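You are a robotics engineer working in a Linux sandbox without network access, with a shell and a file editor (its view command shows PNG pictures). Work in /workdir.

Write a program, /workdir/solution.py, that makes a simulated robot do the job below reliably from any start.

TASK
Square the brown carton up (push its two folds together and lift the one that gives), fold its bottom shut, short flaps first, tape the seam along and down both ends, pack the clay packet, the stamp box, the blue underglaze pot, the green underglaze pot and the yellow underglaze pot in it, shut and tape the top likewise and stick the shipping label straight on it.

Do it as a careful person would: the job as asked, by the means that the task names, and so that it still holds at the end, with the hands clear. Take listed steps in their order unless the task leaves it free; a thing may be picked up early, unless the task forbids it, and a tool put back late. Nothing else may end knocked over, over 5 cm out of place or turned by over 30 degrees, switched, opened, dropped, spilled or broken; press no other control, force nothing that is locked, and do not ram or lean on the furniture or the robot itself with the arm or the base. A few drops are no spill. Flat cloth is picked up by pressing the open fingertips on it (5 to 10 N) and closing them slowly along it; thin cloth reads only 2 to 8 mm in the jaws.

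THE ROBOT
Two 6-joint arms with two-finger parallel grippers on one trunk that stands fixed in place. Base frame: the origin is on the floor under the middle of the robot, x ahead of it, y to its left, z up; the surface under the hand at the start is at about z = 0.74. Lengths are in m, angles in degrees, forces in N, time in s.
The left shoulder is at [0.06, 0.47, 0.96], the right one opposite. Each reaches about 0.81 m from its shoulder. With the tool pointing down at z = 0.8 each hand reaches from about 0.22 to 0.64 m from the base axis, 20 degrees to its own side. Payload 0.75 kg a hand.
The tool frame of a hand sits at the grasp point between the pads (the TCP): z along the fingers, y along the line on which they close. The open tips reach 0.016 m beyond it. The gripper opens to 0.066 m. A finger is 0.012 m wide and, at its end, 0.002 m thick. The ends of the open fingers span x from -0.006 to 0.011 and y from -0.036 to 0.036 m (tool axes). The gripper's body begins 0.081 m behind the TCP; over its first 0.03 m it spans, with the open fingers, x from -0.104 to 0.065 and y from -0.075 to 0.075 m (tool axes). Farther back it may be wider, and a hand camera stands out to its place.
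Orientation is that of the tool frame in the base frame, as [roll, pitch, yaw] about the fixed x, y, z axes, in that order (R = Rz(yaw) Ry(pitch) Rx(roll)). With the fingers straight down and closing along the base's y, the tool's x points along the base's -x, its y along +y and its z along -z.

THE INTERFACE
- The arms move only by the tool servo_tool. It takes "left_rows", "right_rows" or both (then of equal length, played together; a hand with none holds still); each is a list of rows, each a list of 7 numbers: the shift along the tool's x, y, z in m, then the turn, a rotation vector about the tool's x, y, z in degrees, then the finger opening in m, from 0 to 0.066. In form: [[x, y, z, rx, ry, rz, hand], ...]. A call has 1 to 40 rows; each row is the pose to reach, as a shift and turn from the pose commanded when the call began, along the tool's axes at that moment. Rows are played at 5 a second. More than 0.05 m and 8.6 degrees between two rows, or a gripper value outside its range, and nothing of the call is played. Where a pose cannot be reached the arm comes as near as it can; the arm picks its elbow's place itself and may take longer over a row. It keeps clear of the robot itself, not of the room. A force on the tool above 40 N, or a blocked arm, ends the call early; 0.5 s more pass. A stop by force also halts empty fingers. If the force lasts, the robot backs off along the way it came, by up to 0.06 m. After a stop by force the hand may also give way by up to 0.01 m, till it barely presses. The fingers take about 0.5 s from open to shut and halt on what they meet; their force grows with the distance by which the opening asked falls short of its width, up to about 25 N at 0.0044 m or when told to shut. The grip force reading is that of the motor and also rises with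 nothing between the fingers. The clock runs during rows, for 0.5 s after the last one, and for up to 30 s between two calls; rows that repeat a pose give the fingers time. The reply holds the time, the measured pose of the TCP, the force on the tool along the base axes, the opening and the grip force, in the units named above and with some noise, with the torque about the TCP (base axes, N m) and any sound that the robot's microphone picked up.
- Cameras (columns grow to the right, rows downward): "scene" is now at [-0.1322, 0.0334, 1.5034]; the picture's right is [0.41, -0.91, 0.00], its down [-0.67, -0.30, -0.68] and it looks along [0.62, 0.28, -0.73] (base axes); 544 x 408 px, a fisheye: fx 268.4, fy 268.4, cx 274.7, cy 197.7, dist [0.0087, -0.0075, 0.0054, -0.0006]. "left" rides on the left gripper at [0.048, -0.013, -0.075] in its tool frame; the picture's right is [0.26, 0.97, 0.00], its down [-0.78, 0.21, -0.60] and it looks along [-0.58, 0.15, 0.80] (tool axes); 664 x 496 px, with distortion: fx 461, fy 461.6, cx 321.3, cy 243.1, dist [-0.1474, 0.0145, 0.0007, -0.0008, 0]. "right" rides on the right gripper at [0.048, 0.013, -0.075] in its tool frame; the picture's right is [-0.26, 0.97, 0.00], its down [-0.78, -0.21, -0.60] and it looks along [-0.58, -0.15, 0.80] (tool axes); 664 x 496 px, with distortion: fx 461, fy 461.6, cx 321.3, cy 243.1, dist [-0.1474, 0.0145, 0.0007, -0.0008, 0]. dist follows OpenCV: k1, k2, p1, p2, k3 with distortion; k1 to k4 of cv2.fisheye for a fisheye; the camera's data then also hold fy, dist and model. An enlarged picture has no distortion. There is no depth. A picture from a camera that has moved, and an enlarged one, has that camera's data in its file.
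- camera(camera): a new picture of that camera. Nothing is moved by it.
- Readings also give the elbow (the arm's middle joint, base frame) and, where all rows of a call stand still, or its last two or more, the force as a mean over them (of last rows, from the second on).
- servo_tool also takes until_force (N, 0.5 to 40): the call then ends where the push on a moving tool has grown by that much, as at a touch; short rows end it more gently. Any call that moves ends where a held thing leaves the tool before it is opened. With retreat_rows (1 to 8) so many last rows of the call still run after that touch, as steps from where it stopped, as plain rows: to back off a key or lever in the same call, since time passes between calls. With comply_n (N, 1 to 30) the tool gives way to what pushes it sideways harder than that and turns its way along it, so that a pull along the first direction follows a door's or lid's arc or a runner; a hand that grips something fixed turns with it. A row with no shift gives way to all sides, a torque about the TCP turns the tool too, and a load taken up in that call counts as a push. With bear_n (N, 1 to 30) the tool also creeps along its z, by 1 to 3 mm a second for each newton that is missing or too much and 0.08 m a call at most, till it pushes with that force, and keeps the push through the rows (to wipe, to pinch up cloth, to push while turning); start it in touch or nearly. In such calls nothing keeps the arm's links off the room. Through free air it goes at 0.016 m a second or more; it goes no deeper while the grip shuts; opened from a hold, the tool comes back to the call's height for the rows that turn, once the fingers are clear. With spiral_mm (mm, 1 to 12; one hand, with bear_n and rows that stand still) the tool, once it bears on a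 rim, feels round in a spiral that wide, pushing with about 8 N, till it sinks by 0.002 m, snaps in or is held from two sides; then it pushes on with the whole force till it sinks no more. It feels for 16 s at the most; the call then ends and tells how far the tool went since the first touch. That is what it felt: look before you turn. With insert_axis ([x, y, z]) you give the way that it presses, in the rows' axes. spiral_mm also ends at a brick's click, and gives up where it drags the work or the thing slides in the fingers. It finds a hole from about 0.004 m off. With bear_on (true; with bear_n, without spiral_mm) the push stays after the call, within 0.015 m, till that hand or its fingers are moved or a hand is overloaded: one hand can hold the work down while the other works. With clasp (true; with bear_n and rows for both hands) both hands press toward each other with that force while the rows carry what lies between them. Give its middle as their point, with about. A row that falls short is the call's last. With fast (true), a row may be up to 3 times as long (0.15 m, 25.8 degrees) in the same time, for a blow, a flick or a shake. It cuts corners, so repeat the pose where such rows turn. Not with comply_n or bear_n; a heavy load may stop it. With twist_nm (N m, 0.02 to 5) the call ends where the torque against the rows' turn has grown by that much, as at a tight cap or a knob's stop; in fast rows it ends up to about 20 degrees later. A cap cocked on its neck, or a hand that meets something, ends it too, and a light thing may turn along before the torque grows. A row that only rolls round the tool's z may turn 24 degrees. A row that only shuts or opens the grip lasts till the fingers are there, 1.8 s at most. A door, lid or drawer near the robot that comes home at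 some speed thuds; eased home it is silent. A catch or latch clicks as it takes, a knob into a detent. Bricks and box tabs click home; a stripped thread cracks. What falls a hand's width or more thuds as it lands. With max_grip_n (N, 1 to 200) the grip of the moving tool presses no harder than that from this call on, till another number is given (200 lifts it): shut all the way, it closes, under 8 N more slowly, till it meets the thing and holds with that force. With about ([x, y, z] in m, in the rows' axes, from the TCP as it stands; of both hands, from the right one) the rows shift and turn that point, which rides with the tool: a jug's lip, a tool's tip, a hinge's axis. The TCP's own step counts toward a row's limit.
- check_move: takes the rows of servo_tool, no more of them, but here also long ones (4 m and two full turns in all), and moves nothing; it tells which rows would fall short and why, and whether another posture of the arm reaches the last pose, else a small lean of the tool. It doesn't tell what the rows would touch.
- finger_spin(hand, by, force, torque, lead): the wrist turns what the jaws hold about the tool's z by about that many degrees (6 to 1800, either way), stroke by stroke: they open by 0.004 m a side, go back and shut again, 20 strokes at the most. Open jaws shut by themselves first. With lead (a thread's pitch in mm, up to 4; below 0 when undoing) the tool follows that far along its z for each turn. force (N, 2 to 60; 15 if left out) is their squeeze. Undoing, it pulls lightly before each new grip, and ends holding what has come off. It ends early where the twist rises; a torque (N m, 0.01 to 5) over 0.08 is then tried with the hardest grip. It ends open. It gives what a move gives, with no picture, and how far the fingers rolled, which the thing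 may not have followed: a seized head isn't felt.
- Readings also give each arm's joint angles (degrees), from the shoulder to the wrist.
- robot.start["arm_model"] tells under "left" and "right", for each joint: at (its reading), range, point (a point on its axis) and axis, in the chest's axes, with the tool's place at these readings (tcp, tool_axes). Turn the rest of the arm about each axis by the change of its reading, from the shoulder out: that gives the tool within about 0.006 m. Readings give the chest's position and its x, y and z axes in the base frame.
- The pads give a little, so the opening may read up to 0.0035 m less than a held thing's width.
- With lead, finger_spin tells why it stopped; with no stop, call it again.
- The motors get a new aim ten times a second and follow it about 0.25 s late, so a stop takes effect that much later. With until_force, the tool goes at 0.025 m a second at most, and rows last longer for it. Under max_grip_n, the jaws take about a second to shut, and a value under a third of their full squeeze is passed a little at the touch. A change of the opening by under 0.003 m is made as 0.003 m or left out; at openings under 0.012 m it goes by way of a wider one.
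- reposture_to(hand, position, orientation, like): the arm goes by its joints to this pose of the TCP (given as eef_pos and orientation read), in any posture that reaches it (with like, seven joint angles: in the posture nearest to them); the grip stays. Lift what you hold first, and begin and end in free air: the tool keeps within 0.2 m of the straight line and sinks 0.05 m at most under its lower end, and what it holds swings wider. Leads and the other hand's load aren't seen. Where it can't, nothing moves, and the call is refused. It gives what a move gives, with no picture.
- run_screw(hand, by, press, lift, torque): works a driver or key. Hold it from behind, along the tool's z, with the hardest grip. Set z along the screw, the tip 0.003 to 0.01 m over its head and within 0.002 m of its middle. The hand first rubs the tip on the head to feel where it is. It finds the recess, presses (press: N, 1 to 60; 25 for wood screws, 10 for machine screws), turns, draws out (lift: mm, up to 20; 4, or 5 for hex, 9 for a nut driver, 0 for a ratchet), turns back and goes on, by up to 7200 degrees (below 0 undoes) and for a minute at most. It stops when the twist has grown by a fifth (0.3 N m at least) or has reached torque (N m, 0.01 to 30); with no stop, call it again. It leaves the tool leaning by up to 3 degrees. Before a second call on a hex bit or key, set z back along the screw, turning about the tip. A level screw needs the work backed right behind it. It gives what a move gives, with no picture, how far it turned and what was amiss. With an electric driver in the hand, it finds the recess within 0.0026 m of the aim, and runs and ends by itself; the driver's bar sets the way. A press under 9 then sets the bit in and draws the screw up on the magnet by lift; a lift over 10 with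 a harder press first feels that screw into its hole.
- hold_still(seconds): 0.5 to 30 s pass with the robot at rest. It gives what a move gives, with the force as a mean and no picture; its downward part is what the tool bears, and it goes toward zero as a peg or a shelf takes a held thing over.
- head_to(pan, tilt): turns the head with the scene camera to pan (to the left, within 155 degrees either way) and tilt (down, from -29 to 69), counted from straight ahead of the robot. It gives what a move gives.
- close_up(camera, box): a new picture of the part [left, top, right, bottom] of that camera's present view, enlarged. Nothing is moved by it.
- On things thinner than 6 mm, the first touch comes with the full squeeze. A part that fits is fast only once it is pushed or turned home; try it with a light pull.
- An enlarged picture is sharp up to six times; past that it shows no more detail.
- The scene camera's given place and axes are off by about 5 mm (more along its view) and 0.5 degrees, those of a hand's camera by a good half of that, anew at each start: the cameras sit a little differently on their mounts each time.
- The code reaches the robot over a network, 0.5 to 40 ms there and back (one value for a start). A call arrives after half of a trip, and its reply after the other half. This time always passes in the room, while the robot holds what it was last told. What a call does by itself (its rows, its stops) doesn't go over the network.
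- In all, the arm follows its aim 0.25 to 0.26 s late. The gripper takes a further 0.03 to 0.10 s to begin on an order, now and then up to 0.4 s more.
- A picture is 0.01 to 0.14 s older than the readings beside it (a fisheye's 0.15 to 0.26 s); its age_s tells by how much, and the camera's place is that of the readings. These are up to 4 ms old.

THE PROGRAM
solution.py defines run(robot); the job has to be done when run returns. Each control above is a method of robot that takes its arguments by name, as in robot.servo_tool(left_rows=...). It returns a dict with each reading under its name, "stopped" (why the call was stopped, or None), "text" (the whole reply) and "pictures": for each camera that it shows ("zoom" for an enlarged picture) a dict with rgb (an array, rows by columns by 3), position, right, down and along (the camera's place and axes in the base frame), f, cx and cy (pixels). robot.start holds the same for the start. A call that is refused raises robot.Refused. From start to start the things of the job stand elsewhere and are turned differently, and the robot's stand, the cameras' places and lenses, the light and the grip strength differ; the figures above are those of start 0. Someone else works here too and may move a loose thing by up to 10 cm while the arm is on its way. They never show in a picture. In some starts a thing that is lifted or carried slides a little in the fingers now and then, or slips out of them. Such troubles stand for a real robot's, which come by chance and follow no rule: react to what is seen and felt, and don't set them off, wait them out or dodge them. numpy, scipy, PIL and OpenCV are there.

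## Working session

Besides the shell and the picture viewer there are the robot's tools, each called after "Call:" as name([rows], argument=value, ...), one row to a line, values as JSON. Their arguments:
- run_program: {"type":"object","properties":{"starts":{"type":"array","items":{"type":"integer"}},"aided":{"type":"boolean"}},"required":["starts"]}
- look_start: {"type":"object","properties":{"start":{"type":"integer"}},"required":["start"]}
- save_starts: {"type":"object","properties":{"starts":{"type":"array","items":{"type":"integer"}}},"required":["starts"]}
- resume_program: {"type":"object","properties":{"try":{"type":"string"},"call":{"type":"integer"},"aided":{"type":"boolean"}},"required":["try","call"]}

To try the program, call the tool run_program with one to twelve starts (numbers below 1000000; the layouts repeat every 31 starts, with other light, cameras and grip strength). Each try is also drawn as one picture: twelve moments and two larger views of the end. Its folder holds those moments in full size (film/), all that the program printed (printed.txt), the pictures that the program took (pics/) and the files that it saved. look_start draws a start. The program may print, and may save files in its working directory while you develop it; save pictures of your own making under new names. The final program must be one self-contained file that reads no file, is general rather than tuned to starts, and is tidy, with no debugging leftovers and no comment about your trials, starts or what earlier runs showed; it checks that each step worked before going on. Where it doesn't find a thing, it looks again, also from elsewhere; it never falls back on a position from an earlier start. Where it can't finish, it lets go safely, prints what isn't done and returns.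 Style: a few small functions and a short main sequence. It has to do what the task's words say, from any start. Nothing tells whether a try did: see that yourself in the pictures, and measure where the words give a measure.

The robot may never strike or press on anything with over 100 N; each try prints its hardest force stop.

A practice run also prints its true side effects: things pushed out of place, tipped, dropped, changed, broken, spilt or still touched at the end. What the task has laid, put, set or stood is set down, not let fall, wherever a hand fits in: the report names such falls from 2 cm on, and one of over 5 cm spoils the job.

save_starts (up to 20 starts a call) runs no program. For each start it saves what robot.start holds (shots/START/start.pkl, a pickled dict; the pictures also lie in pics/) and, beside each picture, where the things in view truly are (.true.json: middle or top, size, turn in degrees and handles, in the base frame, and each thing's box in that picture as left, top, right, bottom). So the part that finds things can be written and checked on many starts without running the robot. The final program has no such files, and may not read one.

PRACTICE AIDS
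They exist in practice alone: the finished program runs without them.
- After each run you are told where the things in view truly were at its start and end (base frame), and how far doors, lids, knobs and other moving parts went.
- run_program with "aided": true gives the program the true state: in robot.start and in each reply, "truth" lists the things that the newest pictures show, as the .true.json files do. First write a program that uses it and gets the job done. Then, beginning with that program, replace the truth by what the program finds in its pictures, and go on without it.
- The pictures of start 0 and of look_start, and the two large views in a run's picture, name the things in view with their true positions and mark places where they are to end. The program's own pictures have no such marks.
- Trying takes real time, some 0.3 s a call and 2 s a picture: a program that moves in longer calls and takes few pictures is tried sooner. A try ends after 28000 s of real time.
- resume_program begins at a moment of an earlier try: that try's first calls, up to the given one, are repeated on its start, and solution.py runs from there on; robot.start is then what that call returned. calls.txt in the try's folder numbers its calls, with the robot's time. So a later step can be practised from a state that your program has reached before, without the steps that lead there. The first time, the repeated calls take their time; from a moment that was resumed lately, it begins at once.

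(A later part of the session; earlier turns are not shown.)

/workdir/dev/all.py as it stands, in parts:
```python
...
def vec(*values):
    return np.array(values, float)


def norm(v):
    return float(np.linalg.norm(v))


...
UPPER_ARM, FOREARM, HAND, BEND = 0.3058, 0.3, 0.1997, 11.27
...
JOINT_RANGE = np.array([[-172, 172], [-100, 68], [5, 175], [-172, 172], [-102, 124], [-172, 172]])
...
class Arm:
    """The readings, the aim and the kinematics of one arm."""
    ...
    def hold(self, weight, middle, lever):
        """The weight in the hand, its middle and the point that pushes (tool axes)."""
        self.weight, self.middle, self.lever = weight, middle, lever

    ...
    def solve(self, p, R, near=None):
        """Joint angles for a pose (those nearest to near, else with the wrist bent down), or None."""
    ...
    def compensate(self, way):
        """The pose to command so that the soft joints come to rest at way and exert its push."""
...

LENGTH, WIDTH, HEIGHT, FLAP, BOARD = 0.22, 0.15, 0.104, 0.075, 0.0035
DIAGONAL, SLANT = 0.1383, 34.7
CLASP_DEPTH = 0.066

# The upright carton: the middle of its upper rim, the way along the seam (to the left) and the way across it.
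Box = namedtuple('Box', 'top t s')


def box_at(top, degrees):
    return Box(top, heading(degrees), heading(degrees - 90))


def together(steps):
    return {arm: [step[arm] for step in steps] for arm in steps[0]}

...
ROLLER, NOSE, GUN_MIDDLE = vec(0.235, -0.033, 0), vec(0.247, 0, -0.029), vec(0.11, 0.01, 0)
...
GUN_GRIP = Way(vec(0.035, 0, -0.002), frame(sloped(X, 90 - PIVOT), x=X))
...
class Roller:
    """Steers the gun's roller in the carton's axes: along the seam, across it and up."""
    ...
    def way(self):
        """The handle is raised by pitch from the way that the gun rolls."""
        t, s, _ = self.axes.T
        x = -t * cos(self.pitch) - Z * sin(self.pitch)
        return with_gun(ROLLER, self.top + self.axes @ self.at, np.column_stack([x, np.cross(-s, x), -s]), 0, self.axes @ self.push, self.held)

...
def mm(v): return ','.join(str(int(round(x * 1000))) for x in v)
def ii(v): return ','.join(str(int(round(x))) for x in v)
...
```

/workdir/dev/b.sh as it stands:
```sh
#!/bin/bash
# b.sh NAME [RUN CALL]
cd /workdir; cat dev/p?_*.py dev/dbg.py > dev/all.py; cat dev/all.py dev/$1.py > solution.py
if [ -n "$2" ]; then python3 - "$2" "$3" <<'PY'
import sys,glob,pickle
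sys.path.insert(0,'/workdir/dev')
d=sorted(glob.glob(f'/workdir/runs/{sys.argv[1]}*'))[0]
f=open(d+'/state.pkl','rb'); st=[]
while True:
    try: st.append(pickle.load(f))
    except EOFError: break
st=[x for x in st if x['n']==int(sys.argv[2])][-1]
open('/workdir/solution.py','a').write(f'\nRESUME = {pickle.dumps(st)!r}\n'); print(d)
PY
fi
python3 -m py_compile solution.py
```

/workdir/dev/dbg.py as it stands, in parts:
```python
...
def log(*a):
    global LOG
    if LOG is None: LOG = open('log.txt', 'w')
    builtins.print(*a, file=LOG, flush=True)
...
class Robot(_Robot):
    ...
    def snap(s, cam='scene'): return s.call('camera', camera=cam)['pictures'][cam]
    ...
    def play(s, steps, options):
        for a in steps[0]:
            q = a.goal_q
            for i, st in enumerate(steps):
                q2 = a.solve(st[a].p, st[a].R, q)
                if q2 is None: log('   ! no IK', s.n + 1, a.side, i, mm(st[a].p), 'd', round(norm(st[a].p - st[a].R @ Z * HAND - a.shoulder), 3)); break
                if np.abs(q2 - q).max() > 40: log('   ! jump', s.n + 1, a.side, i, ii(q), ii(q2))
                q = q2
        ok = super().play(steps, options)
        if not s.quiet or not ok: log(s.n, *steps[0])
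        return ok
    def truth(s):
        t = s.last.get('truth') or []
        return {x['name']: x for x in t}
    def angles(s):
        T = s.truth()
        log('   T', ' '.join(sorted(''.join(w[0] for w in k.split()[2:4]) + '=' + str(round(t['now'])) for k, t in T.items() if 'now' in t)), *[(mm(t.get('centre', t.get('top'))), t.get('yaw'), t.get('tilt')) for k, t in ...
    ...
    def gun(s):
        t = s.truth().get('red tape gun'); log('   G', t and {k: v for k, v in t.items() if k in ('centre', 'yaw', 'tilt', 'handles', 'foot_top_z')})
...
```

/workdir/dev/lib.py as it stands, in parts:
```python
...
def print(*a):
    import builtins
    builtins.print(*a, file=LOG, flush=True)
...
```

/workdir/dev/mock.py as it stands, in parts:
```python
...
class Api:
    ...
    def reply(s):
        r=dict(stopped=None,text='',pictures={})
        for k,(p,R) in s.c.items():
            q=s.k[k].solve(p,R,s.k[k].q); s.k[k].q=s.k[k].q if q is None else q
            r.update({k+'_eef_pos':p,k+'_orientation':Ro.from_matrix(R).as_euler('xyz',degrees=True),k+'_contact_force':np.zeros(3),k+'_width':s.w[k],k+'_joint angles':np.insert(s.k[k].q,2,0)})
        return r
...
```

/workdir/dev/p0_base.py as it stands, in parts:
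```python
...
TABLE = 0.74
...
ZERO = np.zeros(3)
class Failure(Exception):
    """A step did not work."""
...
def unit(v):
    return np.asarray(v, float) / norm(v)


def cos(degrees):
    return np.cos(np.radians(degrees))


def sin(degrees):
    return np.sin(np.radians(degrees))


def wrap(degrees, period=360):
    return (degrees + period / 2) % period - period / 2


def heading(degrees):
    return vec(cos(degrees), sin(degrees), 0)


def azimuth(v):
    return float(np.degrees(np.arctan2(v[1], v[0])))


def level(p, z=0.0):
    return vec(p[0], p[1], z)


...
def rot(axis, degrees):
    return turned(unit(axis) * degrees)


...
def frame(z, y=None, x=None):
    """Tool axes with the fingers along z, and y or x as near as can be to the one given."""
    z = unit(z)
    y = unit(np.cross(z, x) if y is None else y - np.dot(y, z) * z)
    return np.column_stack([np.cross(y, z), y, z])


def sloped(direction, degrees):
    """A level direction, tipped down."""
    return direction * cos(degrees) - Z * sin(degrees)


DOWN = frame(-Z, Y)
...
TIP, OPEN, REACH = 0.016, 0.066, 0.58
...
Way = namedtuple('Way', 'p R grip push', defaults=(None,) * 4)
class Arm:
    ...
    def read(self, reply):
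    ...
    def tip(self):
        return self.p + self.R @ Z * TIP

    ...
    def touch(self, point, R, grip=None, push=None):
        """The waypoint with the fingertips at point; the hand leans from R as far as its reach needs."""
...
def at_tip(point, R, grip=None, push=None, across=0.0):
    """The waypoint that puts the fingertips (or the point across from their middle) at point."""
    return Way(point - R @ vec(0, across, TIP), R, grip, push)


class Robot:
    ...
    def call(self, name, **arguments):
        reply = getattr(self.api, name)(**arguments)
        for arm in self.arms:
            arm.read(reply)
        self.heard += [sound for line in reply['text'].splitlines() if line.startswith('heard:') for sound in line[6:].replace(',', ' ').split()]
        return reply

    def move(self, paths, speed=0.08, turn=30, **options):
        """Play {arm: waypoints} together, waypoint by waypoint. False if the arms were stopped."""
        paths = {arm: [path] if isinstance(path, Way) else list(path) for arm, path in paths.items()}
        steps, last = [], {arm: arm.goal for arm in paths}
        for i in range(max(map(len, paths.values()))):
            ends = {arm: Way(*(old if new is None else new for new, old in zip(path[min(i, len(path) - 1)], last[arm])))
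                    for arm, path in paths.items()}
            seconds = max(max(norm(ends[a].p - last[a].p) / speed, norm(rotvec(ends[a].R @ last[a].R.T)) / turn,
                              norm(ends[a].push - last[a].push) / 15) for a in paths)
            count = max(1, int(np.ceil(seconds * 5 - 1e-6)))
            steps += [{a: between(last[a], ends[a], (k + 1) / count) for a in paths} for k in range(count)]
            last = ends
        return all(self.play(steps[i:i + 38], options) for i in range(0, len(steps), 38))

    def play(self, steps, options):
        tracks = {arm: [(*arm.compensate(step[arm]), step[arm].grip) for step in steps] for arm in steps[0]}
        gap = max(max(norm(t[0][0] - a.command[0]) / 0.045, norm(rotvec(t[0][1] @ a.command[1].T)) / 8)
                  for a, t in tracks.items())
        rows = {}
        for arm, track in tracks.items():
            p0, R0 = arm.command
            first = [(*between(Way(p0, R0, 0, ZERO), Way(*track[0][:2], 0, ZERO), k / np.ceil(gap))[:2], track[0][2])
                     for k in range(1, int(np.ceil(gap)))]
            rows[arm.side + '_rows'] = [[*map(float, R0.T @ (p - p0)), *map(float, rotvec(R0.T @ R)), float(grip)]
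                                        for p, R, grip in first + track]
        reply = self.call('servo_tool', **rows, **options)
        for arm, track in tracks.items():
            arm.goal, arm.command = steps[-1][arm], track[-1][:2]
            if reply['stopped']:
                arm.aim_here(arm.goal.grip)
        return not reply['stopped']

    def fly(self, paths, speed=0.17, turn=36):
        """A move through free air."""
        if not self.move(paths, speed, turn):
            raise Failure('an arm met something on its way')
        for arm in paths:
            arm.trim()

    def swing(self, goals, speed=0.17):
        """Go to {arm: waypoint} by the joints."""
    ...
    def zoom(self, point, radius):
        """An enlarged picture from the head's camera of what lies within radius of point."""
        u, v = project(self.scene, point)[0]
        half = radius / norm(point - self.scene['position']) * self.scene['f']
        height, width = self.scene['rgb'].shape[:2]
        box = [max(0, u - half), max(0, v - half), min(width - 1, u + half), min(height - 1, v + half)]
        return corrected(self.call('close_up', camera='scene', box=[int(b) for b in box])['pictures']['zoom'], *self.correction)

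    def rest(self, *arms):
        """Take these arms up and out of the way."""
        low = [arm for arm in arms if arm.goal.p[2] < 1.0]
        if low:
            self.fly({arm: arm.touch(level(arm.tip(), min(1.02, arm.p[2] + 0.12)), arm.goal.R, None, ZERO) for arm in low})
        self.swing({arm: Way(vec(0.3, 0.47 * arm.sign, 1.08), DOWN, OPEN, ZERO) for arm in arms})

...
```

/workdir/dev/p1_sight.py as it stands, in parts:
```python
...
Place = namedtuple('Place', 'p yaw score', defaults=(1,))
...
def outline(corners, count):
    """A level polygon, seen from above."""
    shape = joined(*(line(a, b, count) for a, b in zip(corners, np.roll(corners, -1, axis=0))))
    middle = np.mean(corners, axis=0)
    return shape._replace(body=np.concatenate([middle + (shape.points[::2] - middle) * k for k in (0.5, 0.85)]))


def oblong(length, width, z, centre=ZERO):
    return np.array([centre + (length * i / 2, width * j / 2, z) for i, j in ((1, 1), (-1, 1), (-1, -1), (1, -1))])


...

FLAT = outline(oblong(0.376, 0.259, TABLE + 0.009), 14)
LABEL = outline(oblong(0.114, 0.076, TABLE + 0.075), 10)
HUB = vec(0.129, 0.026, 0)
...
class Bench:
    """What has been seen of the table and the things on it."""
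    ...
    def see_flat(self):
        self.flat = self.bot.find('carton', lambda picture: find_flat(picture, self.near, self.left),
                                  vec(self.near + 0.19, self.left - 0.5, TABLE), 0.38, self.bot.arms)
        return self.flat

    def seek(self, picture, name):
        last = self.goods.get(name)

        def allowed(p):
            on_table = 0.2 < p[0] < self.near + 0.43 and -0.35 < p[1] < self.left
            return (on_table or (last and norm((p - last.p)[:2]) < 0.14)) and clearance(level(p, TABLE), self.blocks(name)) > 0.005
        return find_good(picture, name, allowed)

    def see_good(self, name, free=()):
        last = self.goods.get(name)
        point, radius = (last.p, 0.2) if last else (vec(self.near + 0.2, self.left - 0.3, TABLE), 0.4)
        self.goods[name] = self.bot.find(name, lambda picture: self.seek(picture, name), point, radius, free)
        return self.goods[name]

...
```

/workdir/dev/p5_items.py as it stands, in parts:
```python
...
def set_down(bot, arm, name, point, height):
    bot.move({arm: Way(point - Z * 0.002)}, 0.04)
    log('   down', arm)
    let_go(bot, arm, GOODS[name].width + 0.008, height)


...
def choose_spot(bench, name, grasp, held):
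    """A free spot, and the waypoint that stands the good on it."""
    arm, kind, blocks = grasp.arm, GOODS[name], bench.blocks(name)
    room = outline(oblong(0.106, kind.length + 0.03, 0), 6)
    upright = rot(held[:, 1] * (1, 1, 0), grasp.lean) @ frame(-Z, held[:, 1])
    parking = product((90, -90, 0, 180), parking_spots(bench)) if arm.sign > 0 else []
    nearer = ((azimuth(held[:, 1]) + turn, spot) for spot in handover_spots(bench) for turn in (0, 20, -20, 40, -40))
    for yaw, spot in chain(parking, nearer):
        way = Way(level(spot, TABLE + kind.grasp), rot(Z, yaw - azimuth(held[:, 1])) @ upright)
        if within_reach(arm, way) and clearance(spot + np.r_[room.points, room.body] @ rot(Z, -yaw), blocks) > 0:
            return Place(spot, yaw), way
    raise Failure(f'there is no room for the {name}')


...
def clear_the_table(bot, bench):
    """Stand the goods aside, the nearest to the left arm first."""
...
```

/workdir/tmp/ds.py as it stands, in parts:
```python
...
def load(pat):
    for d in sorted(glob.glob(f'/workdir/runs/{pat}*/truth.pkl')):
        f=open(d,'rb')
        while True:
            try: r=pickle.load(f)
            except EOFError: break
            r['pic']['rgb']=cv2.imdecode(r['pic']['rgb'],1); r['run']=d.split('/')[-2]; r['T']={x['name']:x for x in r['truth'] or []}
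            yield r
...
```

View /workdir/tmp/m.png

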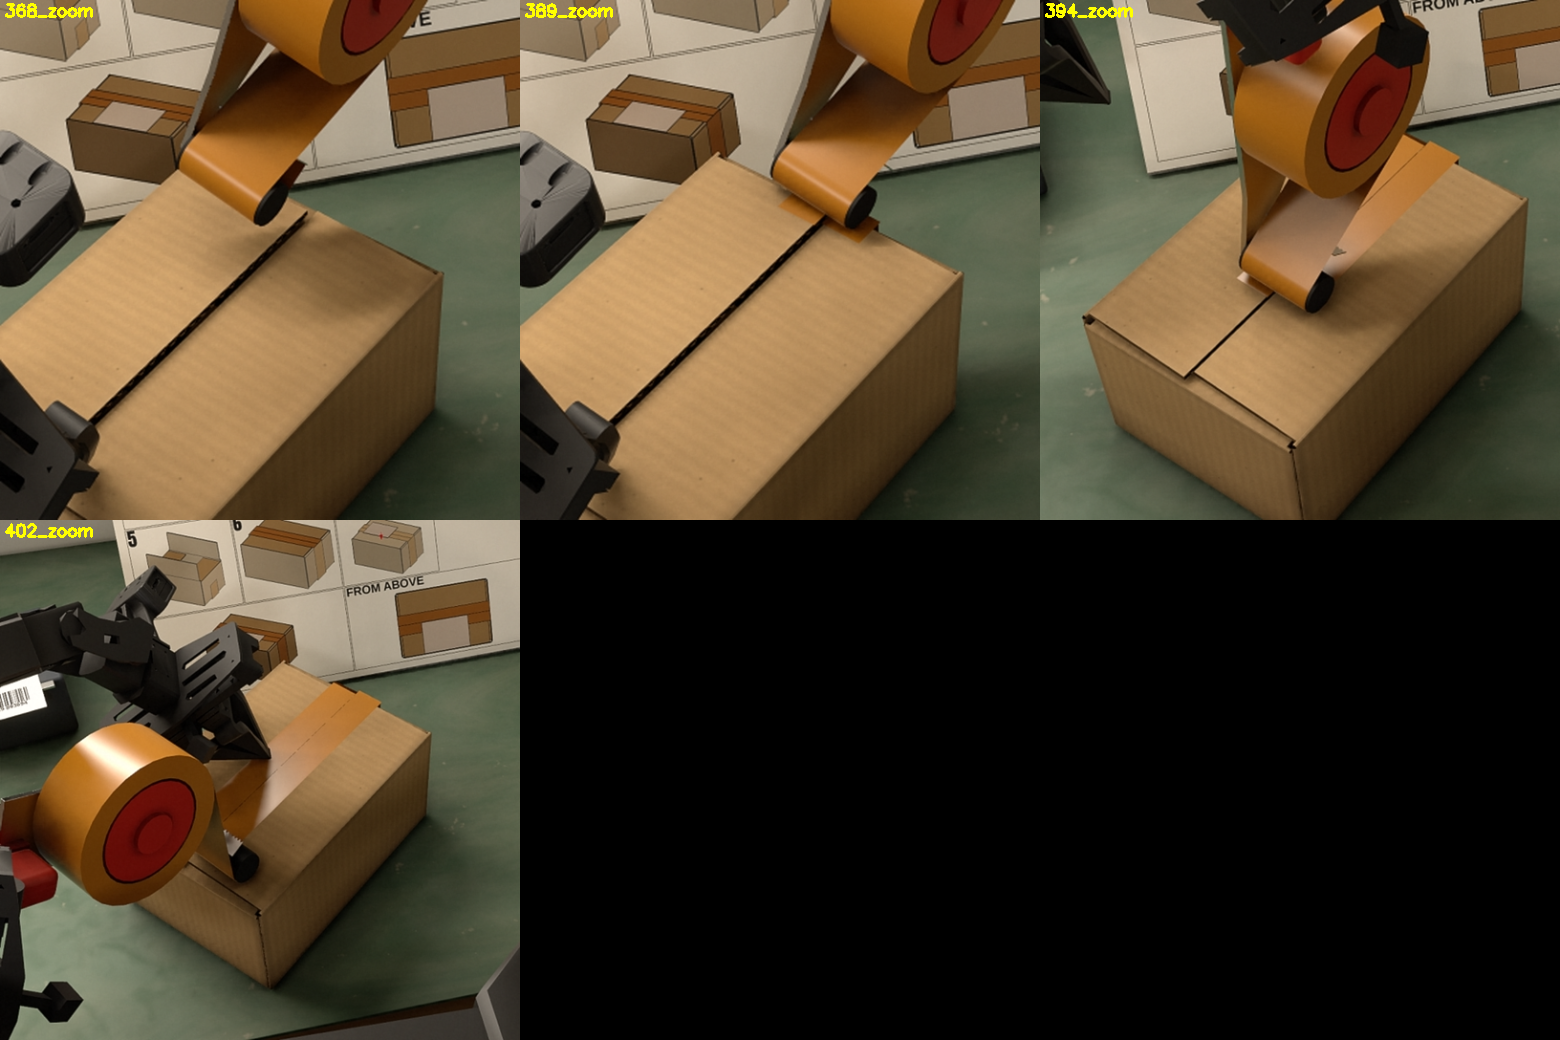

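```bash
cd /workdir && cat > tmp/ws.py <<'E'
import sys,pickle; sys.path.insert(0,'/workdir/dev')
from all import *
st=pickle.load(open('/workdir/shots/0/start.pkl','rb'))
R=Arm('right',st); L=Arm('left',st)
class B: right=R
poses=[(-.07,.05,100,0,0),(-.16,.05,104,0,0),(-.16,-.045,108,0,0),(-.125,-.045,108,6,0),(-.125,0,108,5,0),(-.11,.012,104,1,-5),(-.01,.012,82,1,-5),(.035,.012,62,1,-5),(.06,.012,44,1,-4),(.07,.012,30,0,-3),(.125,.012,30,0,-3),(.14,0,28,0,0),(.125,-.045,28,-5,0),(.125,-.045,60,-5,0),(.165,-.045,60,0,0),(.165,.06,75,0,0)]
def margin(x,y,az,show=False):
    worst=(99,0)
    for z in(.931,.854):
        box=box_at(vec(x,y,z),az); ro=Roller(B,box); R.hold(4.5,*(GUN_GRIP.R.T@(p-GUN_GRIP.p) for p in(GUN_MIDDLE,ROLLER)))
        q=None
        for i,(t,h,be,ft,fz) in enumerate(poses):
            ro.at,ro.pitch,ro.push=vec(t,0,h),be,vec(ft,0,fz); w=ro.way()
            q=R.solve(w.p,w.R,q)
            if q is None: return (-9,i)
            R.goal_q=q; R.slack=np.zeros(6); p,M=R.compensate(w); d=norm(p-M@Z*HAND-R.shoulder); qc=R.solve(p,M,q)
            if qc is None: return (-5,i)
            m=min((.603-d)*400,np.min(qc-JOINT_RANGE[:,0]),np.min(JOINT_RANGE[:,1]-qc),abs(qc[4])-5)
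            if show: print(z,i,mm(w.p),ii(qc),round(d,3),round(m))
            worst=min(worst,(m,i))
    return worst
if len(sys.argv)>1: margin(*map(float,sys.argv[1:]),True); sys.exit()
for az in(135,140,145,150,155,160):
    print('az',az,'y=',*[f'{y:7.2f}' for y in np.arange(-.16,.001,.02)])
    for x in(.36,.38,.40,.42,.44,.46): print(f'   x {x:.2f}',*['%4d/%2d'%margin(x,y,az) for y in np.arange(-.16,.001,.02)])
E
python3 tmp/ws.py; python3 tmp/ws.py .4 -.09 145
```

```text
az 135 y=   -0.16   -0.14   -0.12   -0.10   -0.08   -0.06   -0.04   -0.02   -0.00
   x 0.36   16/ 6   16/ 6   18/ 6   12/11    4/11   -9/11   -9/10   -9/10   -9/ 9
   x 0.38   15/ 6   16/ 6   17/ 6   13/11    5/11   -9/11   -9/10   -9/10   -9/ 9
   x 0.40   15/ 6   15/ 6   16/ 6   14/11    6/11   -9/11   -9/10   -9/10   -9/ 9
   x 0.42   15/ 6   15/ 6   16/ 6   14/11    7/11   -9/11   -9/10   -9/10   -9/ 9
   x 0.44   15/ 6   15/ 6   16/ 1   15/11    7/11    0/11   -9/10   -9/10   -9/ 9
   x 0.46   10/ 1   10/ 1    9/ 1    9/ 1    7/11    0/11   -9/10   -9/10   -9/ 9
az 140 y=   -0.16   -0.14   -0.12   -0.10   -0.08   -0.06   -0.04   -0.02   -0.00
   x 0.36   15/ 6   15/ 6   15/ 6   16/ 6   16/11    9/11    1/11   -9/10   -9/10
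   x 0.38   15/ 6   15/ 6   15/ 6   15/ 6   16/ 6   10/11    3/11   -9/10   -9/10
   x 0.40   15/ 6   15/ 6   15/ 6   15/ 6   16/ 6   11/11    4/11   -9/11   -9/10
   x 0.42   15/ 1   14/ 1   14/ 1   13/ 1   12/ 1   10/ 1    5/11   -9/11   -9/10
   x 0.44    8/ 1    8/ 1    7/ 1    6/ 1    5/ 1    4/ 1    2/ 1   -9/11   -9/ 1
   x 0.46    2/ 1    1/ 1    1/ 1    0/ 1   -9/ 1   -9/ 1   -9/ 1   -9/ 1   -9/ 1
az 145 y=   -0.16   -0.14   -0.12   -0.10   -0.08   -0.06   -0.04   -0.02   -0.00
   x 0.36   16/ 6   15/ 6   15/ 6   15/ 6   15/ 6   16/ 6   14/11    7/11   -9/11
   x 0.38   17/ 6   16/ 6   15/ 6   15/ 6   15/ 6   14/ 1   12/ 1    8/11    1/11
   x 0.40   13/ 1   12/ 1   12/ 1   10/ 1    9/ 1    8/ 1    6/ 1    4/ 1    1/ 1
   x 0.42    6/ 1    6/ 1    5/ 1    4/ 1    3/ 1    1/ 1    0/ 1   -9/ 1   -9/ 1
   x 0.44    0/ 1   -9/ 1   -9/ 1   -9/ 1   -9/ 1   -9/ 1   -9/ 1   -9/ 1   -9/ 1
   x 0.46   -9/ 1   -9/ 1   -9/ 1   -9/ 1   -9/ 1   -9/ 1   -9/ 1   -9/ 1   -9/ 1
az 150 y=   -0.16   -0.14   -0.12   -0.10   -0.08   -0.06   -0.04   -0.02   -0.00
   x 0.36   18/ 1   17/ 1   16/ 1   15/ 1   13/ 1   11/ 1    9/ 1    7/ 1    5/ 1
   x 0.38   11/ 1   10/ 1   10/ 1    8/ 1    7/ 1    5/ 1    3/ 1    1/ 1   -9/ 1
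   x 0.40    5/ 1    4/ 1    3/ 1    2/ 1    1/ 1   -9/ 1   -9/ 1   -9/ 1   -9/ 1
   x 0.42   -9/ 1   -9/ 1   -9/ 1   -9/ 1   -9/ 1   -9/ 1   -9/ 1   -9/ 1   -9/ 1
   x 0.44   -9/ 1   -9/ 1   -9/ 1   -9/ 1   -9/ 1   -9/ 1   -9/ 1   -9/ 1   -9/ 1
   x 0.46   -9/ 1   -9/ 1   -9/ 1   -9/ 1   -9/ 1   -9/ 1   -9/ 1   -9/ 0   -9/ 0
az 155 y=   -0.16   -0.14   -0.12   -0.10   -0.08   -0.06   -0.04   -0.02   -0.00
   x 0.36   10/ 1    9/ 1    8/ 1    6/ 1    5/ 1    3/ 1    1/ 1   -9/ 1   -9/ 1
   x 0.38    3/ 1    2/ 1    1/ 1    0/ 1   -9/ 1   -9/ 1   -9/ 1   -9/ 1   -9/ 1
   x 0.40   -9/ 1   -9/ 1   -9/ 1   -9/ 1   -9/ 1   -9/ 1   -9/ 1   -9/ 1   -9/ 1
   x 0.42   -9/ 1   -9/ 1   -9/ 1   -9/ 1   -9/ 1   -9/ 1   -9/ 1   -9/ 1   -9/ 0
   x 0.44   -9/ 1   -9/ 1   -9/ 1   -9/ 1   -9/ 1   -9/ 1   -9/ 1   -9/ 0   -9/ 0
   x 0.46   -9/ 1   -9/ 1   -9/ 1   -9/ 1   -9/ 0   -9/ 0   -9/ 0   -9/ 0   -9/ 0
az 160 y=   -0.16   -0.14   -0.12   -0.10   -0.08   -0.06   -0.04   -0.02   -0.00
   x 0.36    2/ 1    1/ 1    0/ 1   -9/ 1   -9/ 1   -9/ 1   -9/ 1   -9/ 1   -9/ 1
   x 0.38   -9/ 1   -9/ 1   -9/ 1   -9/ 1   -9/ 1   -9/ 1   -9/ 1   -9/ 1   -9/ 1
   x 0.40   -9/ 1   -9/ 1   -9/ 1   -9/ 1   -9/ 1   -9/ 1   -9/ 1   -9/ 1   -9/ 0
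   x 0.42   -9/ 1   -9/ 1   -9/ 1   -9/ 1   -9/ 1   -9/ 1   -9/ 0   -9/ 0   -9/ 0
   x 0.44   -9/ 1   -9/ 1   -9/ 1   -9/ 1   -9/ 0   -9/ 0   -9/ 0   -9/ 0   -9/ 0
   x 0.46   -9/ 1   -9/ 0   -9/ 0   -9/ 0   -9/ 0   -9/ 0   -9/ 0   -9/ 0   -9/ 0
0.931 0 514,-167,1172 23,9,70,38,57,-36 0.527 31
0.931 1 598,-226,1167 11,26,47,44,71,-37 0.577 10
0.931 2 609,-234,1066 10,27,65,53,62,-52 0.54 25
0.931 3 580,-214,1066 15,22,74,55,58,-49 0.517 34
0.931 4 580,-214,1111 15,21,66,51,63,-42 0.538 26
0.931 5 557,-198,1129 17,17,70,46,59,-45 0.528 30
0.931 6 413,-97,1146 46,-2,91,6,36,-16 0.464 31
0.931 7 319,-31,1135 71,0,94,-45,42,24 0.455 37
0.931 8 253,15,1106 86,9,92,-68,56,37 0.463 51
0.931 9 215,42,1072 93,18,89,-79,66,39 0.471 50
0.931 10 170,73,1072 98,25,79,-76,72,36 0.504 39
0.931 11 155,84,1054 100,29,76,-78,74,34 0.512 36
0.931 12 167,76,1009 97,30,83,-81,72,40 0.49 38
0.931 13 240,24,1076 82,8,94,-62,49,40 0.455 44
0.931 14 207,47,1076 89,12,88,-61,53,45 0.474 48
0.931 15 250,18,1193 79,4,74,-35,55,24 0.516 35
0.854 0 514,-167,1095 23,9,86,46,46,-48 0.483 41
0.854 1 598,-226,1090 11,23,66,50,60,-51 0.539 26
0.854 2 609,-234,989 10,30,75,60,54,-65 0.514 35
0.854 3 580,-214,989 15,25,83,63,51,-62 0.49 43
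0.854 4 580,-214,1034 15,23,78,58,55,-55 0.505 39
0.854 5 557,-198,1052 17,18,83,54,50,-58 0.491 45
0.854 6 413,-97,1069 46,0,104,9,22,-20 0.417 17
0.854 7 319,-31,1058 71,3,105,-60,33,43 0.412 28
0.854 8 253,15,1029 86,14,101,-78,52,53 0.431 47
0.854 9 215,42,995 93,24,96,-85,64,52 0.449 44
0.854 10 170,73,995 98,30,85,-81,69,48 0.484 38
0.854 11 155,84,977 100,34,82,-82,72,46 0.495 34
0.854 12 167,76,932 97,37,87,-85,70,52 0.479 31
0.854 13 240,24,999 82,13,103,-74,44,58 0.423 39
0.854 14 207,47,999 89,17,97,-71,48,61 0.444 43
0.854 15 250,18,1116 79,3,90,-43,44,36 0.468 39
```

```bash
cd /workdir
cat > dev/p2_flat.py <<'E'


# ---------------------------------------------------------------- the lying carton

def together(steps):
    return {arm: [step[arm] for step in steps] for arm in steps[0]}


def on_flat(flat, spot):
    return level(flat.p + rot(Z, flat.yaw) @ spot, FLAT.points[0, 2])


def slide_flat(bot, flat, goal, spots):
    """Press the fingertips on {arm: spot of the carton} and slide it to goal."""
    def ways(share, force, rise=0.0):
        at = Place(flat.p + (goal.p - flat.p) * share, flat.yaw + (goal.yaw - flat.yaw) * share)
        return {arm: arm.touch(on_flat(at, spot) + Z * rise, frame(-Z, x=level(arm.shoulder - on_flat(at, spot))), 0.02, -Z * force)
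                for arm, spot in spots.items()}

    bot.swing(ways(0, 0, 0.14))
    bot.fly(ways(0, 0, 0.025))
    bot.move(together([ways(share, 8) for share in np.linspace(0, 1, 9)]), 0.07)
    bot.fly(together([ways(1, 0), ways(1, 0, 0.14)]))


def bring_flat_in(bot, bench):
    """Slide the flat carton to where both hands reach its folds, clear of the feeder and the tape gun."""
    x = max(bench.near + 0.05, np.clip(bench.label.p[0] - 0.215, 0.335, max(0.38, bench.near + 0.07)))
    hub = bench.gun.p + rot(Z, bench.gun.yaw) @ HUB
    goal = Place(vec(x, max(-0.13, hub[1] + 0.34, bench.gun.p[1] + 0.29), TABLE), -90)
    for _ in range(5):
        bot.rest(*bot.arms)
        flat = bench.see_flat()
        log(bot.n, 'flat', mm(flat.p - goal.p), round(flat.yaw))
        if abs(flat.p - goal.p)[0] < 0.015 and abs(flat.p - goal.p)[1] < 0.025 and abs(flat.yaw - goal.yaw) < 7:
            return

        def distance(arm, spot):
            return max(norm((on_flat(at, spot) - arm.shoulder)[:2]) for at in (flat, goal))

        spots = {arm: min((vec(-0.14 * arm.sign, y, 0) for y in (-0.08, 0, 0.08)), key=lambda spot: distance(arm, spot)) for arm in bot.arms}
        if distance(bot.left, spots[bot.left]) < 0.67:
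            slide_flat(bot, flat, goal, spots)
        else:
            slide_flat(bot, flat, goal._replace(yaw=flat.yaw), {bot.right: ZERO})
    raise Failure('the flat carton cannot be slid into place')


def lift_fold(bot, tube):
    """The left fingers stop one fold while the right ones push the other toward it and up."""
    left, right = bot.arms
    u = heading(tube.yaw)
    pair = frame(sloped(-u, 52), x=-Z)

    def arc(angle):
        return (u * cos(angle) + Z * sin(angle)) * 0.147

    def ways(fold, other, slope, push=0, down=0):
        along = unit(other - fold)
        return {left: at_tip(fold, frame(sloped(u, slope), x=np.cross(u, Z)), 0, along * push - Z * down * 1.5),
                right: at_tip(other - pair @ X * 0.008, pair, 0.04, -along * push - Z * down * (other[2] < TABLE + 0.02))}

    fold, other = tube.p - u * 0.113, tube.p + u * 0.116 + arc(tube.angle)
    bot.swing(ways(fold - u * 0.02 + Z * 0.12, other + u * 0.03 + Z * 0.12, 65))
    bot.fly(ways(fold - u * 0.02 + Z * 0.025, other + u * 0.03 + Z * 0.02, 65), 0.1)
    bot.move(ways(fold - u * 0.02 + Z * 0.003, other + u * 0.03, 65, 0, 3), 0.04)
    heights = left.tip()[2], (right.tip() + pair @ X * 0.008)[2]
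    bot.move(ways(level(fold, heights[0]), level(other, heights[1]), 65, 9, 3), 0.04)
    fold, other = (level(p + u * ((tip - p) @ u), z) for p, tip, z in zip((fold, other), (left.tip(), right.tip() + pair @ X * 0.008), heights))
    hinge = other - arc(tube.angle)
    if tube.angle < 8:
        bot.move(ways(fold, other, 65, 20, 3), 0.04)
    steps = (12, 65, 18), (25, 62, 11), (45, 58, 7), (62, 53, 5), (75, 49, 4), (88, 46, 3)
    bot.move(together([ways(fold, hinge + arc(angle), slope, push, 1.5) for angle, slope, push in steps if angle > tube.angle + 5]), 0.05)
    bot.call('hold_still', seconds=4)
    bot.angles()
    bot.move(together([ways(fold, hinge + arc(angle), 46) for angle in (75, 60, 45)] + [ways(fold - u * 0.04 + Z * 0.005, hinge + arc(45) + u * 0.045, 46)]))
    bot.fly({arm: Way(arm.goal.p + Z * 0.12) for arm in bot.arms})


def open_carton(bot, bench):
    """Lift the fold till the carton stays open by itself."""
    tube = None
    for _ in range(4):
        if tube is None or tube.angle < 8:
            bring_flat_in(bot, bench)
            tube = Tube(bench.flat.p - heading(bench.flat.yaw) * WIDTH / 2, bench.flat.yaw, 2)
        lift_fold(bot, tube)
        bot.rest(*bot.arms)
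        tube = bench.see_tube(tube)
        if tube.angle > 30:
            return tube
    raise Failure('the carton does not open')


def stand_up(bot, tube, goal):
    """Pinch the upper bottom flap and tip the carton over its far end, so that it stands bottom up at goal."""
    right, depth, offset = bot.right, WIDTH * sin(tube.angle) + 0.005, WIDTH / 2 * cos(tube.angle)

    def way(edge, yaw, tilt, slope, grip=0, out=ZERO):
        ahead = heading(yaw + 90)
        hinge = edge - sloped(ahead, tilt) * 0.187 + sloped(ahead, tilt - 90) * depth
        return Way(hinge - sloped(ahead, slope) * 0.05 + out, frame(sloped(ahead, slope), x=heading(yaw)), grip)

    ahead, yaw = heading(tube.yaw + 90), azimuth(-goal.t)
    start, end = tube.p + heading(tube.yaw) * offset + ahead * 0.131, level(goal.top - goal.s * depth / 2, TABLE)
    before = way(start, tube.yaw, 0, 50, OPEN, -ahead * 0.055 - Z * 0.029)
    bot.swing({right: before._replace(p=before.p + Z * 0.1)})
    bot.fly({right: before}, 0.1)
    bot.move({right: [way(start, tube.yaw, 0, 50, grip, -ahead * back - Z * down) for grip, back, down in
                      ((OPEN, 0.012, 0.029), (0.045, 0.006, 0.018), (0.025, 0.003, 0.008), (0.012, 0, 0), (0, 0, 0), (0, 0, 0), (0, 0, 0))]}, 0.04)
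    log('   pinch', right); bot.angles()
    bot.move({right: [way(start, tube.yaw, 15, 52), way((start + end) / 2, (tube.yaw + yaw) / 2, 24, 54), way(end, yaw + 2, 26, 54), way(end, yaw, 27, 54)]})
    bot.angles()
    bot.move({right: [way(end, yaw, tilt, slope, 0, -Z * down) for tilt, slope, down in
                      ((35, 55, 0.007), (45, 58, 0.009), (60, 62, 0.009), (75, 66, 0.006), (90, 70, 0))]})
    bot.move({right: [Way(grip=0.04), Way()]})
    bot.fly({right: Way(right.goal.p - right.goal.R @ Z * 0.09)})
E
cat > dev/p2_moves.py <<'E'


# ---------------------------------------------------------------- moving the upright carton

DIAGONAL, SLANT = 0.1383, 34.7
CLASP_DEPTH = 0.066


def along_short_flaps(bot, box, angle, radius, opening, lift=0):
    """Each hand along a short flap that leans outward by angle, the flap between its jaws."""
    ways = {}
    for arm in bot.arms:
        along = Z * cos(angle) + np.cross(Z, box.s) * arm.sign * sin(angle)
        ways[arm] = Way(box.top - Z * 0.004 + box.t * arm.sign * LENGTH / 2 + along * radius, frame(-along, x=-box.s), opening, Z * lift)
    return ways


def only(arms, ways):
    return {arm: ways[arm] for arm in arms}


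def pinch_short_flaps(bot, arms, box, angle):
    bot.swing(only(arms, along_short_flaps(bot, box, angle, 0.14, OPEN)))
    bot.fly(only(arms, along_short_flaps(bot, box, angle, 0.055, OPEN)), 0.1)
    bot.move({arm: [Way(grip=grip) for grip in (0.045, 0.03, 0.02, 0.012, 0, 0, 0)] for arm in arms})


def bend_short_flaps(bot, box, start, end):
    bot.move(together([along_short_flaps(bot, box, angle, 0.055, 0) for angle in np.linspace(start, end, 6)]), 0.06)


def carry(bot, box, goal, angle, lift=0.5):
    """Move the carton, and shear it, by its pinched short flaps."""
    turns = [wrap(azimuth(b) - azimuth(a)) for a, b in zip(box[1:], goal[1:])]
    path = [Box(box.top + (goal.top - box.top) * k + Z * 0.003, rot(Z, turns[0] * k) @ box.t, rot(Z, turns[1] * k) @ box.s) for k in np.linspace(0, 1, 7)]
    bot.move(together([along_short_flaps(bot, at, angle, 0.055, 0, lift) for at in path] + [along_short_flaps(bot, goal, angle, 0.055, 0)]), 0.06)


def let_go_of_short_flaps(bot, arms, box, angle):
    bot.move(only(arms, together([along_short_flaps(bot, box, angle, radius, opening)
                                  for radius, opening in ((0.055, 0.02), (0.055, 0.04), (0.055, 0.06), (0.14, 0.06))])), 0.1)


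def skew(box):
    """By how much the short walls are turned from square."""
    return wrap(azimuth(box.s) - azimuth(box.t) + 90)


def square_up(bot, bench, box, goal):
    """Twist the standing carton by its short flaps beyond square, so that it springs back to square, and stand it at goal."""
    for beyond in (65, 75, 80, 80):
        pinch_short_flaps(bot, bot.arms, box, 12)
        log('   pinched', *bot.arms); bot.angles()
        if skew(box) < -3:
            twisted = box_at(goal.top + Y * 0.02, 110, beyond)
            carry(bot, box, twisted, 12)
            bot.angles(); bot.zoom(box.top, 0.25)
            bot.call('hold_still', seconds=8)
            bot.angles()
            box = twisted
        carry(bot, box, goal, 12)
        bot.angles()
        let_go_of_short_flaps(bot, bot.arms, goal, 12)
        box = bench.see_box(goal)
        if abs(skew(box)) < 3 and norm(box.top - goal.top) < 0.02 and norm(box.t - goal.t) < 0.08:
            return box
    raise Failure('the carton does not stay square')


def clasp(bot, centre, direction, roll, force=0, gap=0.0, tilt=6):
    """The open jaws astride two opposite corners; at roll 0 the cameras are up, at -180 down."""
    ways = {}
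    for arm in bot.arms:
        out = heading(direction) * arm.sign
        R = rot(np.cross(out, Z), tilt) @ rot(heading(direction), roll) @ frame(-out, x=Z)
        ways[arm] = at_tip(centre + out * (DIAGONAL - 0.02 + gap), R, 0.04, -out * force)
    return ways
E
python3 - <<'E'
p='dev/p1_sight.py'; s=open(p).read()
s=s.replace('''FLAT = outline(''','''LENGTH, WIDTH, HEIGHT, FLAP, BOARD = 0.22, 0.15, 0.104, 0.075, 0.0035
BOTTOM_UP, TOP_UP = TABLE + 0.187, TABLE + 0.111

# The lying carton: the middle of its lowest wall, the way from its left fold to its right one, and how far it is open.
Tube = namedtuple('Tube', 'p yaw angle')
# The upright carton: the middle of its upper rim, and the ways of its long walls (to the left) and of its short walls (ahead).
Box = namedtuple('Box', 'top t s')


def box_at(top, degrees, skew=0):
    return Box(top, heading(degrees), heading(degrees - 90 + skew))


FLAT = outline(''')
s=s.replace('''    def seek(self, picture, name):''','''    def station(self, z):
        """Where the carton is shut and taped."""
        return box_at(vec(max(0.39, self.near + 0.09), -0.09, z), 138)

    def seek(self, picture, name):''')
open(p,'w').write(s)

p='dev/p5_items.py'; s=open(p).read()
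s=s.replace("room = outline(oblong(0.106, kind.length + 0.03, 0), 6)","room = np.array([(x * 0.053, y * (kind.length / 2 + 0.015), 0.01) for x, y in product(np.linspace(-1, 1, 7), repeat=2)])")
s=s.replace("np.r_[room.points, room.body] @ rot(Z, -yaw)","room @ rot(Z, -yaw)")
s=s.replace('''    bot.move({arm: Way(point - Z * 0.002)}, 0.04)
''','''    for _ in range(3):
        if bot.move({arm: Way(point - Z * 0.002)}, 0.04, until_force=14) or arm.p[2] < point[2] + 0.013:
            break
''')
open(p,'w').write(s)

p='dev/p0_base.py'; s=open(p).read()
s=s.replace('''        return all(self.play(steps[i:i + 38], options) for i in range(0, len(steps), 38))
''','''        while steps:
            part, steps = steps[:34], steps[34:]
            stopped = self.play(part, options)
            if stopped and ('held thing' not in stopped or any(arm.weight for arm in paths)):
                return False
            if stopped:
                steps = part[np.argmin([sum(norm(step[arm].p - arm.p) for arm in paths) for step in part]) + 1:] + steps
        return True
''').replace("        return not reply['stopped']\n","        return reply['stopped']\n")
s=s.replace('''        low = [arm for arm in arms if arm.goal.p[2] < 1.0]
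''','''        goals = {arm: Way(vec(0.3, 0.47 * arm.sign, 1.08), DOWN, OPEN, ZERO) for arm in arms}
        if all(norm(arm.goal.p - way.p) < 0.001 for arm, way in goals.items()):
            return
        low = [arm for arm in arms if arm.goal.p[2] < 1.0]
''').replace("        self.swing({arm: Way(vec(0.3, 0.47 * arm.sign, 1.08), DOWN, OPEN, ZERO) for arm in arms})","        self.swing(goals)")
open(p,'w').write(s)

p='dev/dbg.py'; s=open(p).read()
s=s.replace("        if not s.quiet or not ok: log(s.n, *steps[0])","        if not s.quiet or ok: log(s.n, *steps[0])")
s+='''
def _tube(b):
    T=b.truth(); t=T.get('brown carton'); a=[(x['now'] if 'back' not in k else 180-x['now']) for k,x in T.items() if k.endswith('wall') and 'now' in x]
    return t and a and Tube(level(t['centre'],TABLE),t['yaw'],a[0])
def _box(b,guess):
    T=b.truth(); C=lambda n:T.get('brown carton'+n) and np.array(T['brown carton'+n]['centre'])
    f,k,l,r=C(''),C(' back wall'),C(' left wall'),C(' right wall'); A=lambda v,near:heading(azimuth(near)+wrap(azimuth(v)-azimuth(near),180))
    if any(v is None for v in(f,k)) and any(v is None for v in(l,r)): log('   no walls',[n for n in T if 'carton' in n]); return guess
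    c=(f+k)/2 if f is not None and k is not None else (l+r)/2
    t=A(next(v for v in(l,r) if v is not None)-c,guess.t) if l is not None or r is not None else None; s=A(next(v for v in(f,k) if v is not None)-c,guess.s) if f is not None or k is not None else None
    return Box(level(c,guess.top[2]),np.cross(Z,s) if t is None else t,np.cross(t,Z) if s is None else s)
def see_tube(s,guess):
    b=s.bot; b.tag=('tube',tuple(guess)); b.zoom(guess.p+heading(guess.yaw)*.05,.28); b.tag=None; b.snap(); t=_tube(b) or guess; log(b.n,'tube',mm(t.p),t.yaw,t.angle); b.mem['tube']=tuple(t); return t
def see_box(s,guess,free=None):
    b=s.bot; b.rest(*(b.arms if free is None else free)); b.tag=('box',tuple(guess)); b.zoom(guess.top-Z*.05,.24); b.tag=None; b.snap(); x=_box(b,guess); b.mem['box']=tuple(x)
    log(b.n,'box',mm(x.top),round(azimuth(x.t)),'skew',round(skew(x)),flapstr(b)); return x
def flapstr(b): return ' '.join(sorted(''.join(w[0] for w in k.split()[2:4])+'='+str(round(t['now'])) for k,t in b.truth().items() if 'now' in t and 'wall' not in k and abs(t['now'])>2))
if not hasattr(Bench,'see_tube'): Bench.see_tube=see_tube
if not hasattr(Bench,'see_box'): Bench.see_box=see_box
'''
open(p,'w').write(s)
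E
cat > dev/e18.py <<'E'
def main(b):
    L,R=b.arms; b.quiet=True
    B=b.bench=Bench(b)
    clear_the_table(b,B); b.rest(L); log(b.n,'parked',*[(k[:2],mm(v.p[:2]-B.see_good(k).p[:2])) for k,v in list(B.goods.items())])
    tube=open_carton(b,B); W=B.station(BOTTOM_UP); goal=box_at(W.top+Y*.03,132)
    stand_up(b,tube,goal); box=B.see_box(box_at(goal.top,132,tube.angle-90))
    box=square_up(b,B,box,W)
E
cat > dev/mockx.py <<'E'
def slide(bot,flat,goal,spots,f=S.__dict__.setdefault('slide0',S.slide_flat)): f(bot,flat,goal,spots); bot.bench.flat=goal
S.slide_flat=slide
S.Bench.see_tube=lambda s,t:t._replace(angle=42)
def sb(s,g,free=None): s.bot.rest(*(s.bot.arms if free is None else free)); return g
S.Bench.see_box=sb
E
dev/b.sh e18; python3 dev/mock.py all | cut -c1-250
```

```text
0 182s    ! no IK 91 right 3 523,-174,993 d 0.607    ! no IK 92 right 0 527,-186,1025 d 0.617
1 202s    ! no IK 104 right 7 493,-183,1060 d 0.608
2 185s    ! no IK 91 right 7 493,-183,1060 d 0.608
3 185s    ! no IK 91 right 7 493,-183,1060 d 0.608
4 180s    ! no IK 91 right 7 493,-183,1060 d 0.608
5 175s    ! no IK 91 right 7 493,-183,1060 d 0.608
6 181s    ! no IK 90 right 7 493,-183,1060 d 0.608
7 173s    ! no IK 90 right 7 493,-183,1060 d 0.608
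8 180s    ! no IK 91 right 7 493,-183,1060 d 0.608
9 207s    ! no IK 103 right 7 493,-183,1060 d 0.608
10 173s    ! no IK 90 right 7 493,-183,1060 d 0.608
11 181s    ! no IK 91 right 7 493,-183,1060 d 0.608
12 219s    ! no IK 109 right 11 522,-172,980 d 0.603    ! no IK 110 right 0 524,-171,977 d 0.603    ! no IK 111 right 0 529,-187,1027 d 0.62
13 178s    ! no IK 90 right 7 493,-183,1060 d 0.608
14 180s    ! no IK 91 right 7 493,-183,1060 d 0.608
15 182s    ! no IK 91 right 7 493,-183,1060 d 0.608
16 180s    ! no IK 91 right 7 493,-183,1060 d 0.608
17 194s    ! no IK 91 right 7 493,-183,1060 d 0.608
18 227s    ! no IK 110 right 7 493,-183,1060 d 0.608
19 180s    ! no IK 91 right 7 493,-183,1060 d 0.608
20 207s    ! no IK 103 right 7 493,-183,1060 d 0.608
21 212s    ! no IK 104 right 7 493,-183,1060 d 0.608
22 176s    ! no IK 91 right 7 493,-183,1060 d 0.608
23 184s    ! no IK 91 right 7 493,-183,1060 d 0.608
24 175s    ! no IK 91 right 7 493,-183,1060 d 0.608
25 182s    ! no IK 90 right 7 493,-183,1060 d 0.608
26 174s    ! no IK 90 right 7 493,-183,1060 d 0.608
27 178s    ! no IK 91 right 7 493,-183,1060 d 0.608
28 204s    ! no IK 103 right 7 493,-183,1060 d 0.608
29 173s    ! no IK 90 right 7 493,-183,1060 d 0.608
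30 174s    ! no IK 90 right 7 493,-183,1060 d 0.608
```

```bash
cd /workdir && python3 - <<'E'
p='dev/p2_moves.py'; s=open(p).read()
s=s.replace('''frame(-along, x=-box.s), opening, Z * lift)''','''frame(box.s * aslant - along, x=-box.s), opening, Z * lift)''').replace('''        along = Z * cos(angle) + np.cross(Z, box.s) * arm.sign * sin(angle)
''','''        along = Z * cos(angle) + np.cross(Z, box.s) * arm.sign * sin(angle)
        aslant = 0.27 if arm is bot.right else 0
''')
open(p,'w').write(s)
E
dev/b.sh e18; python3 dev/mock.py 0,7,12,21,22 | cut -c1-250
```

```text
0 182s
7 173s
12 219s
21 212s
22 176s
```

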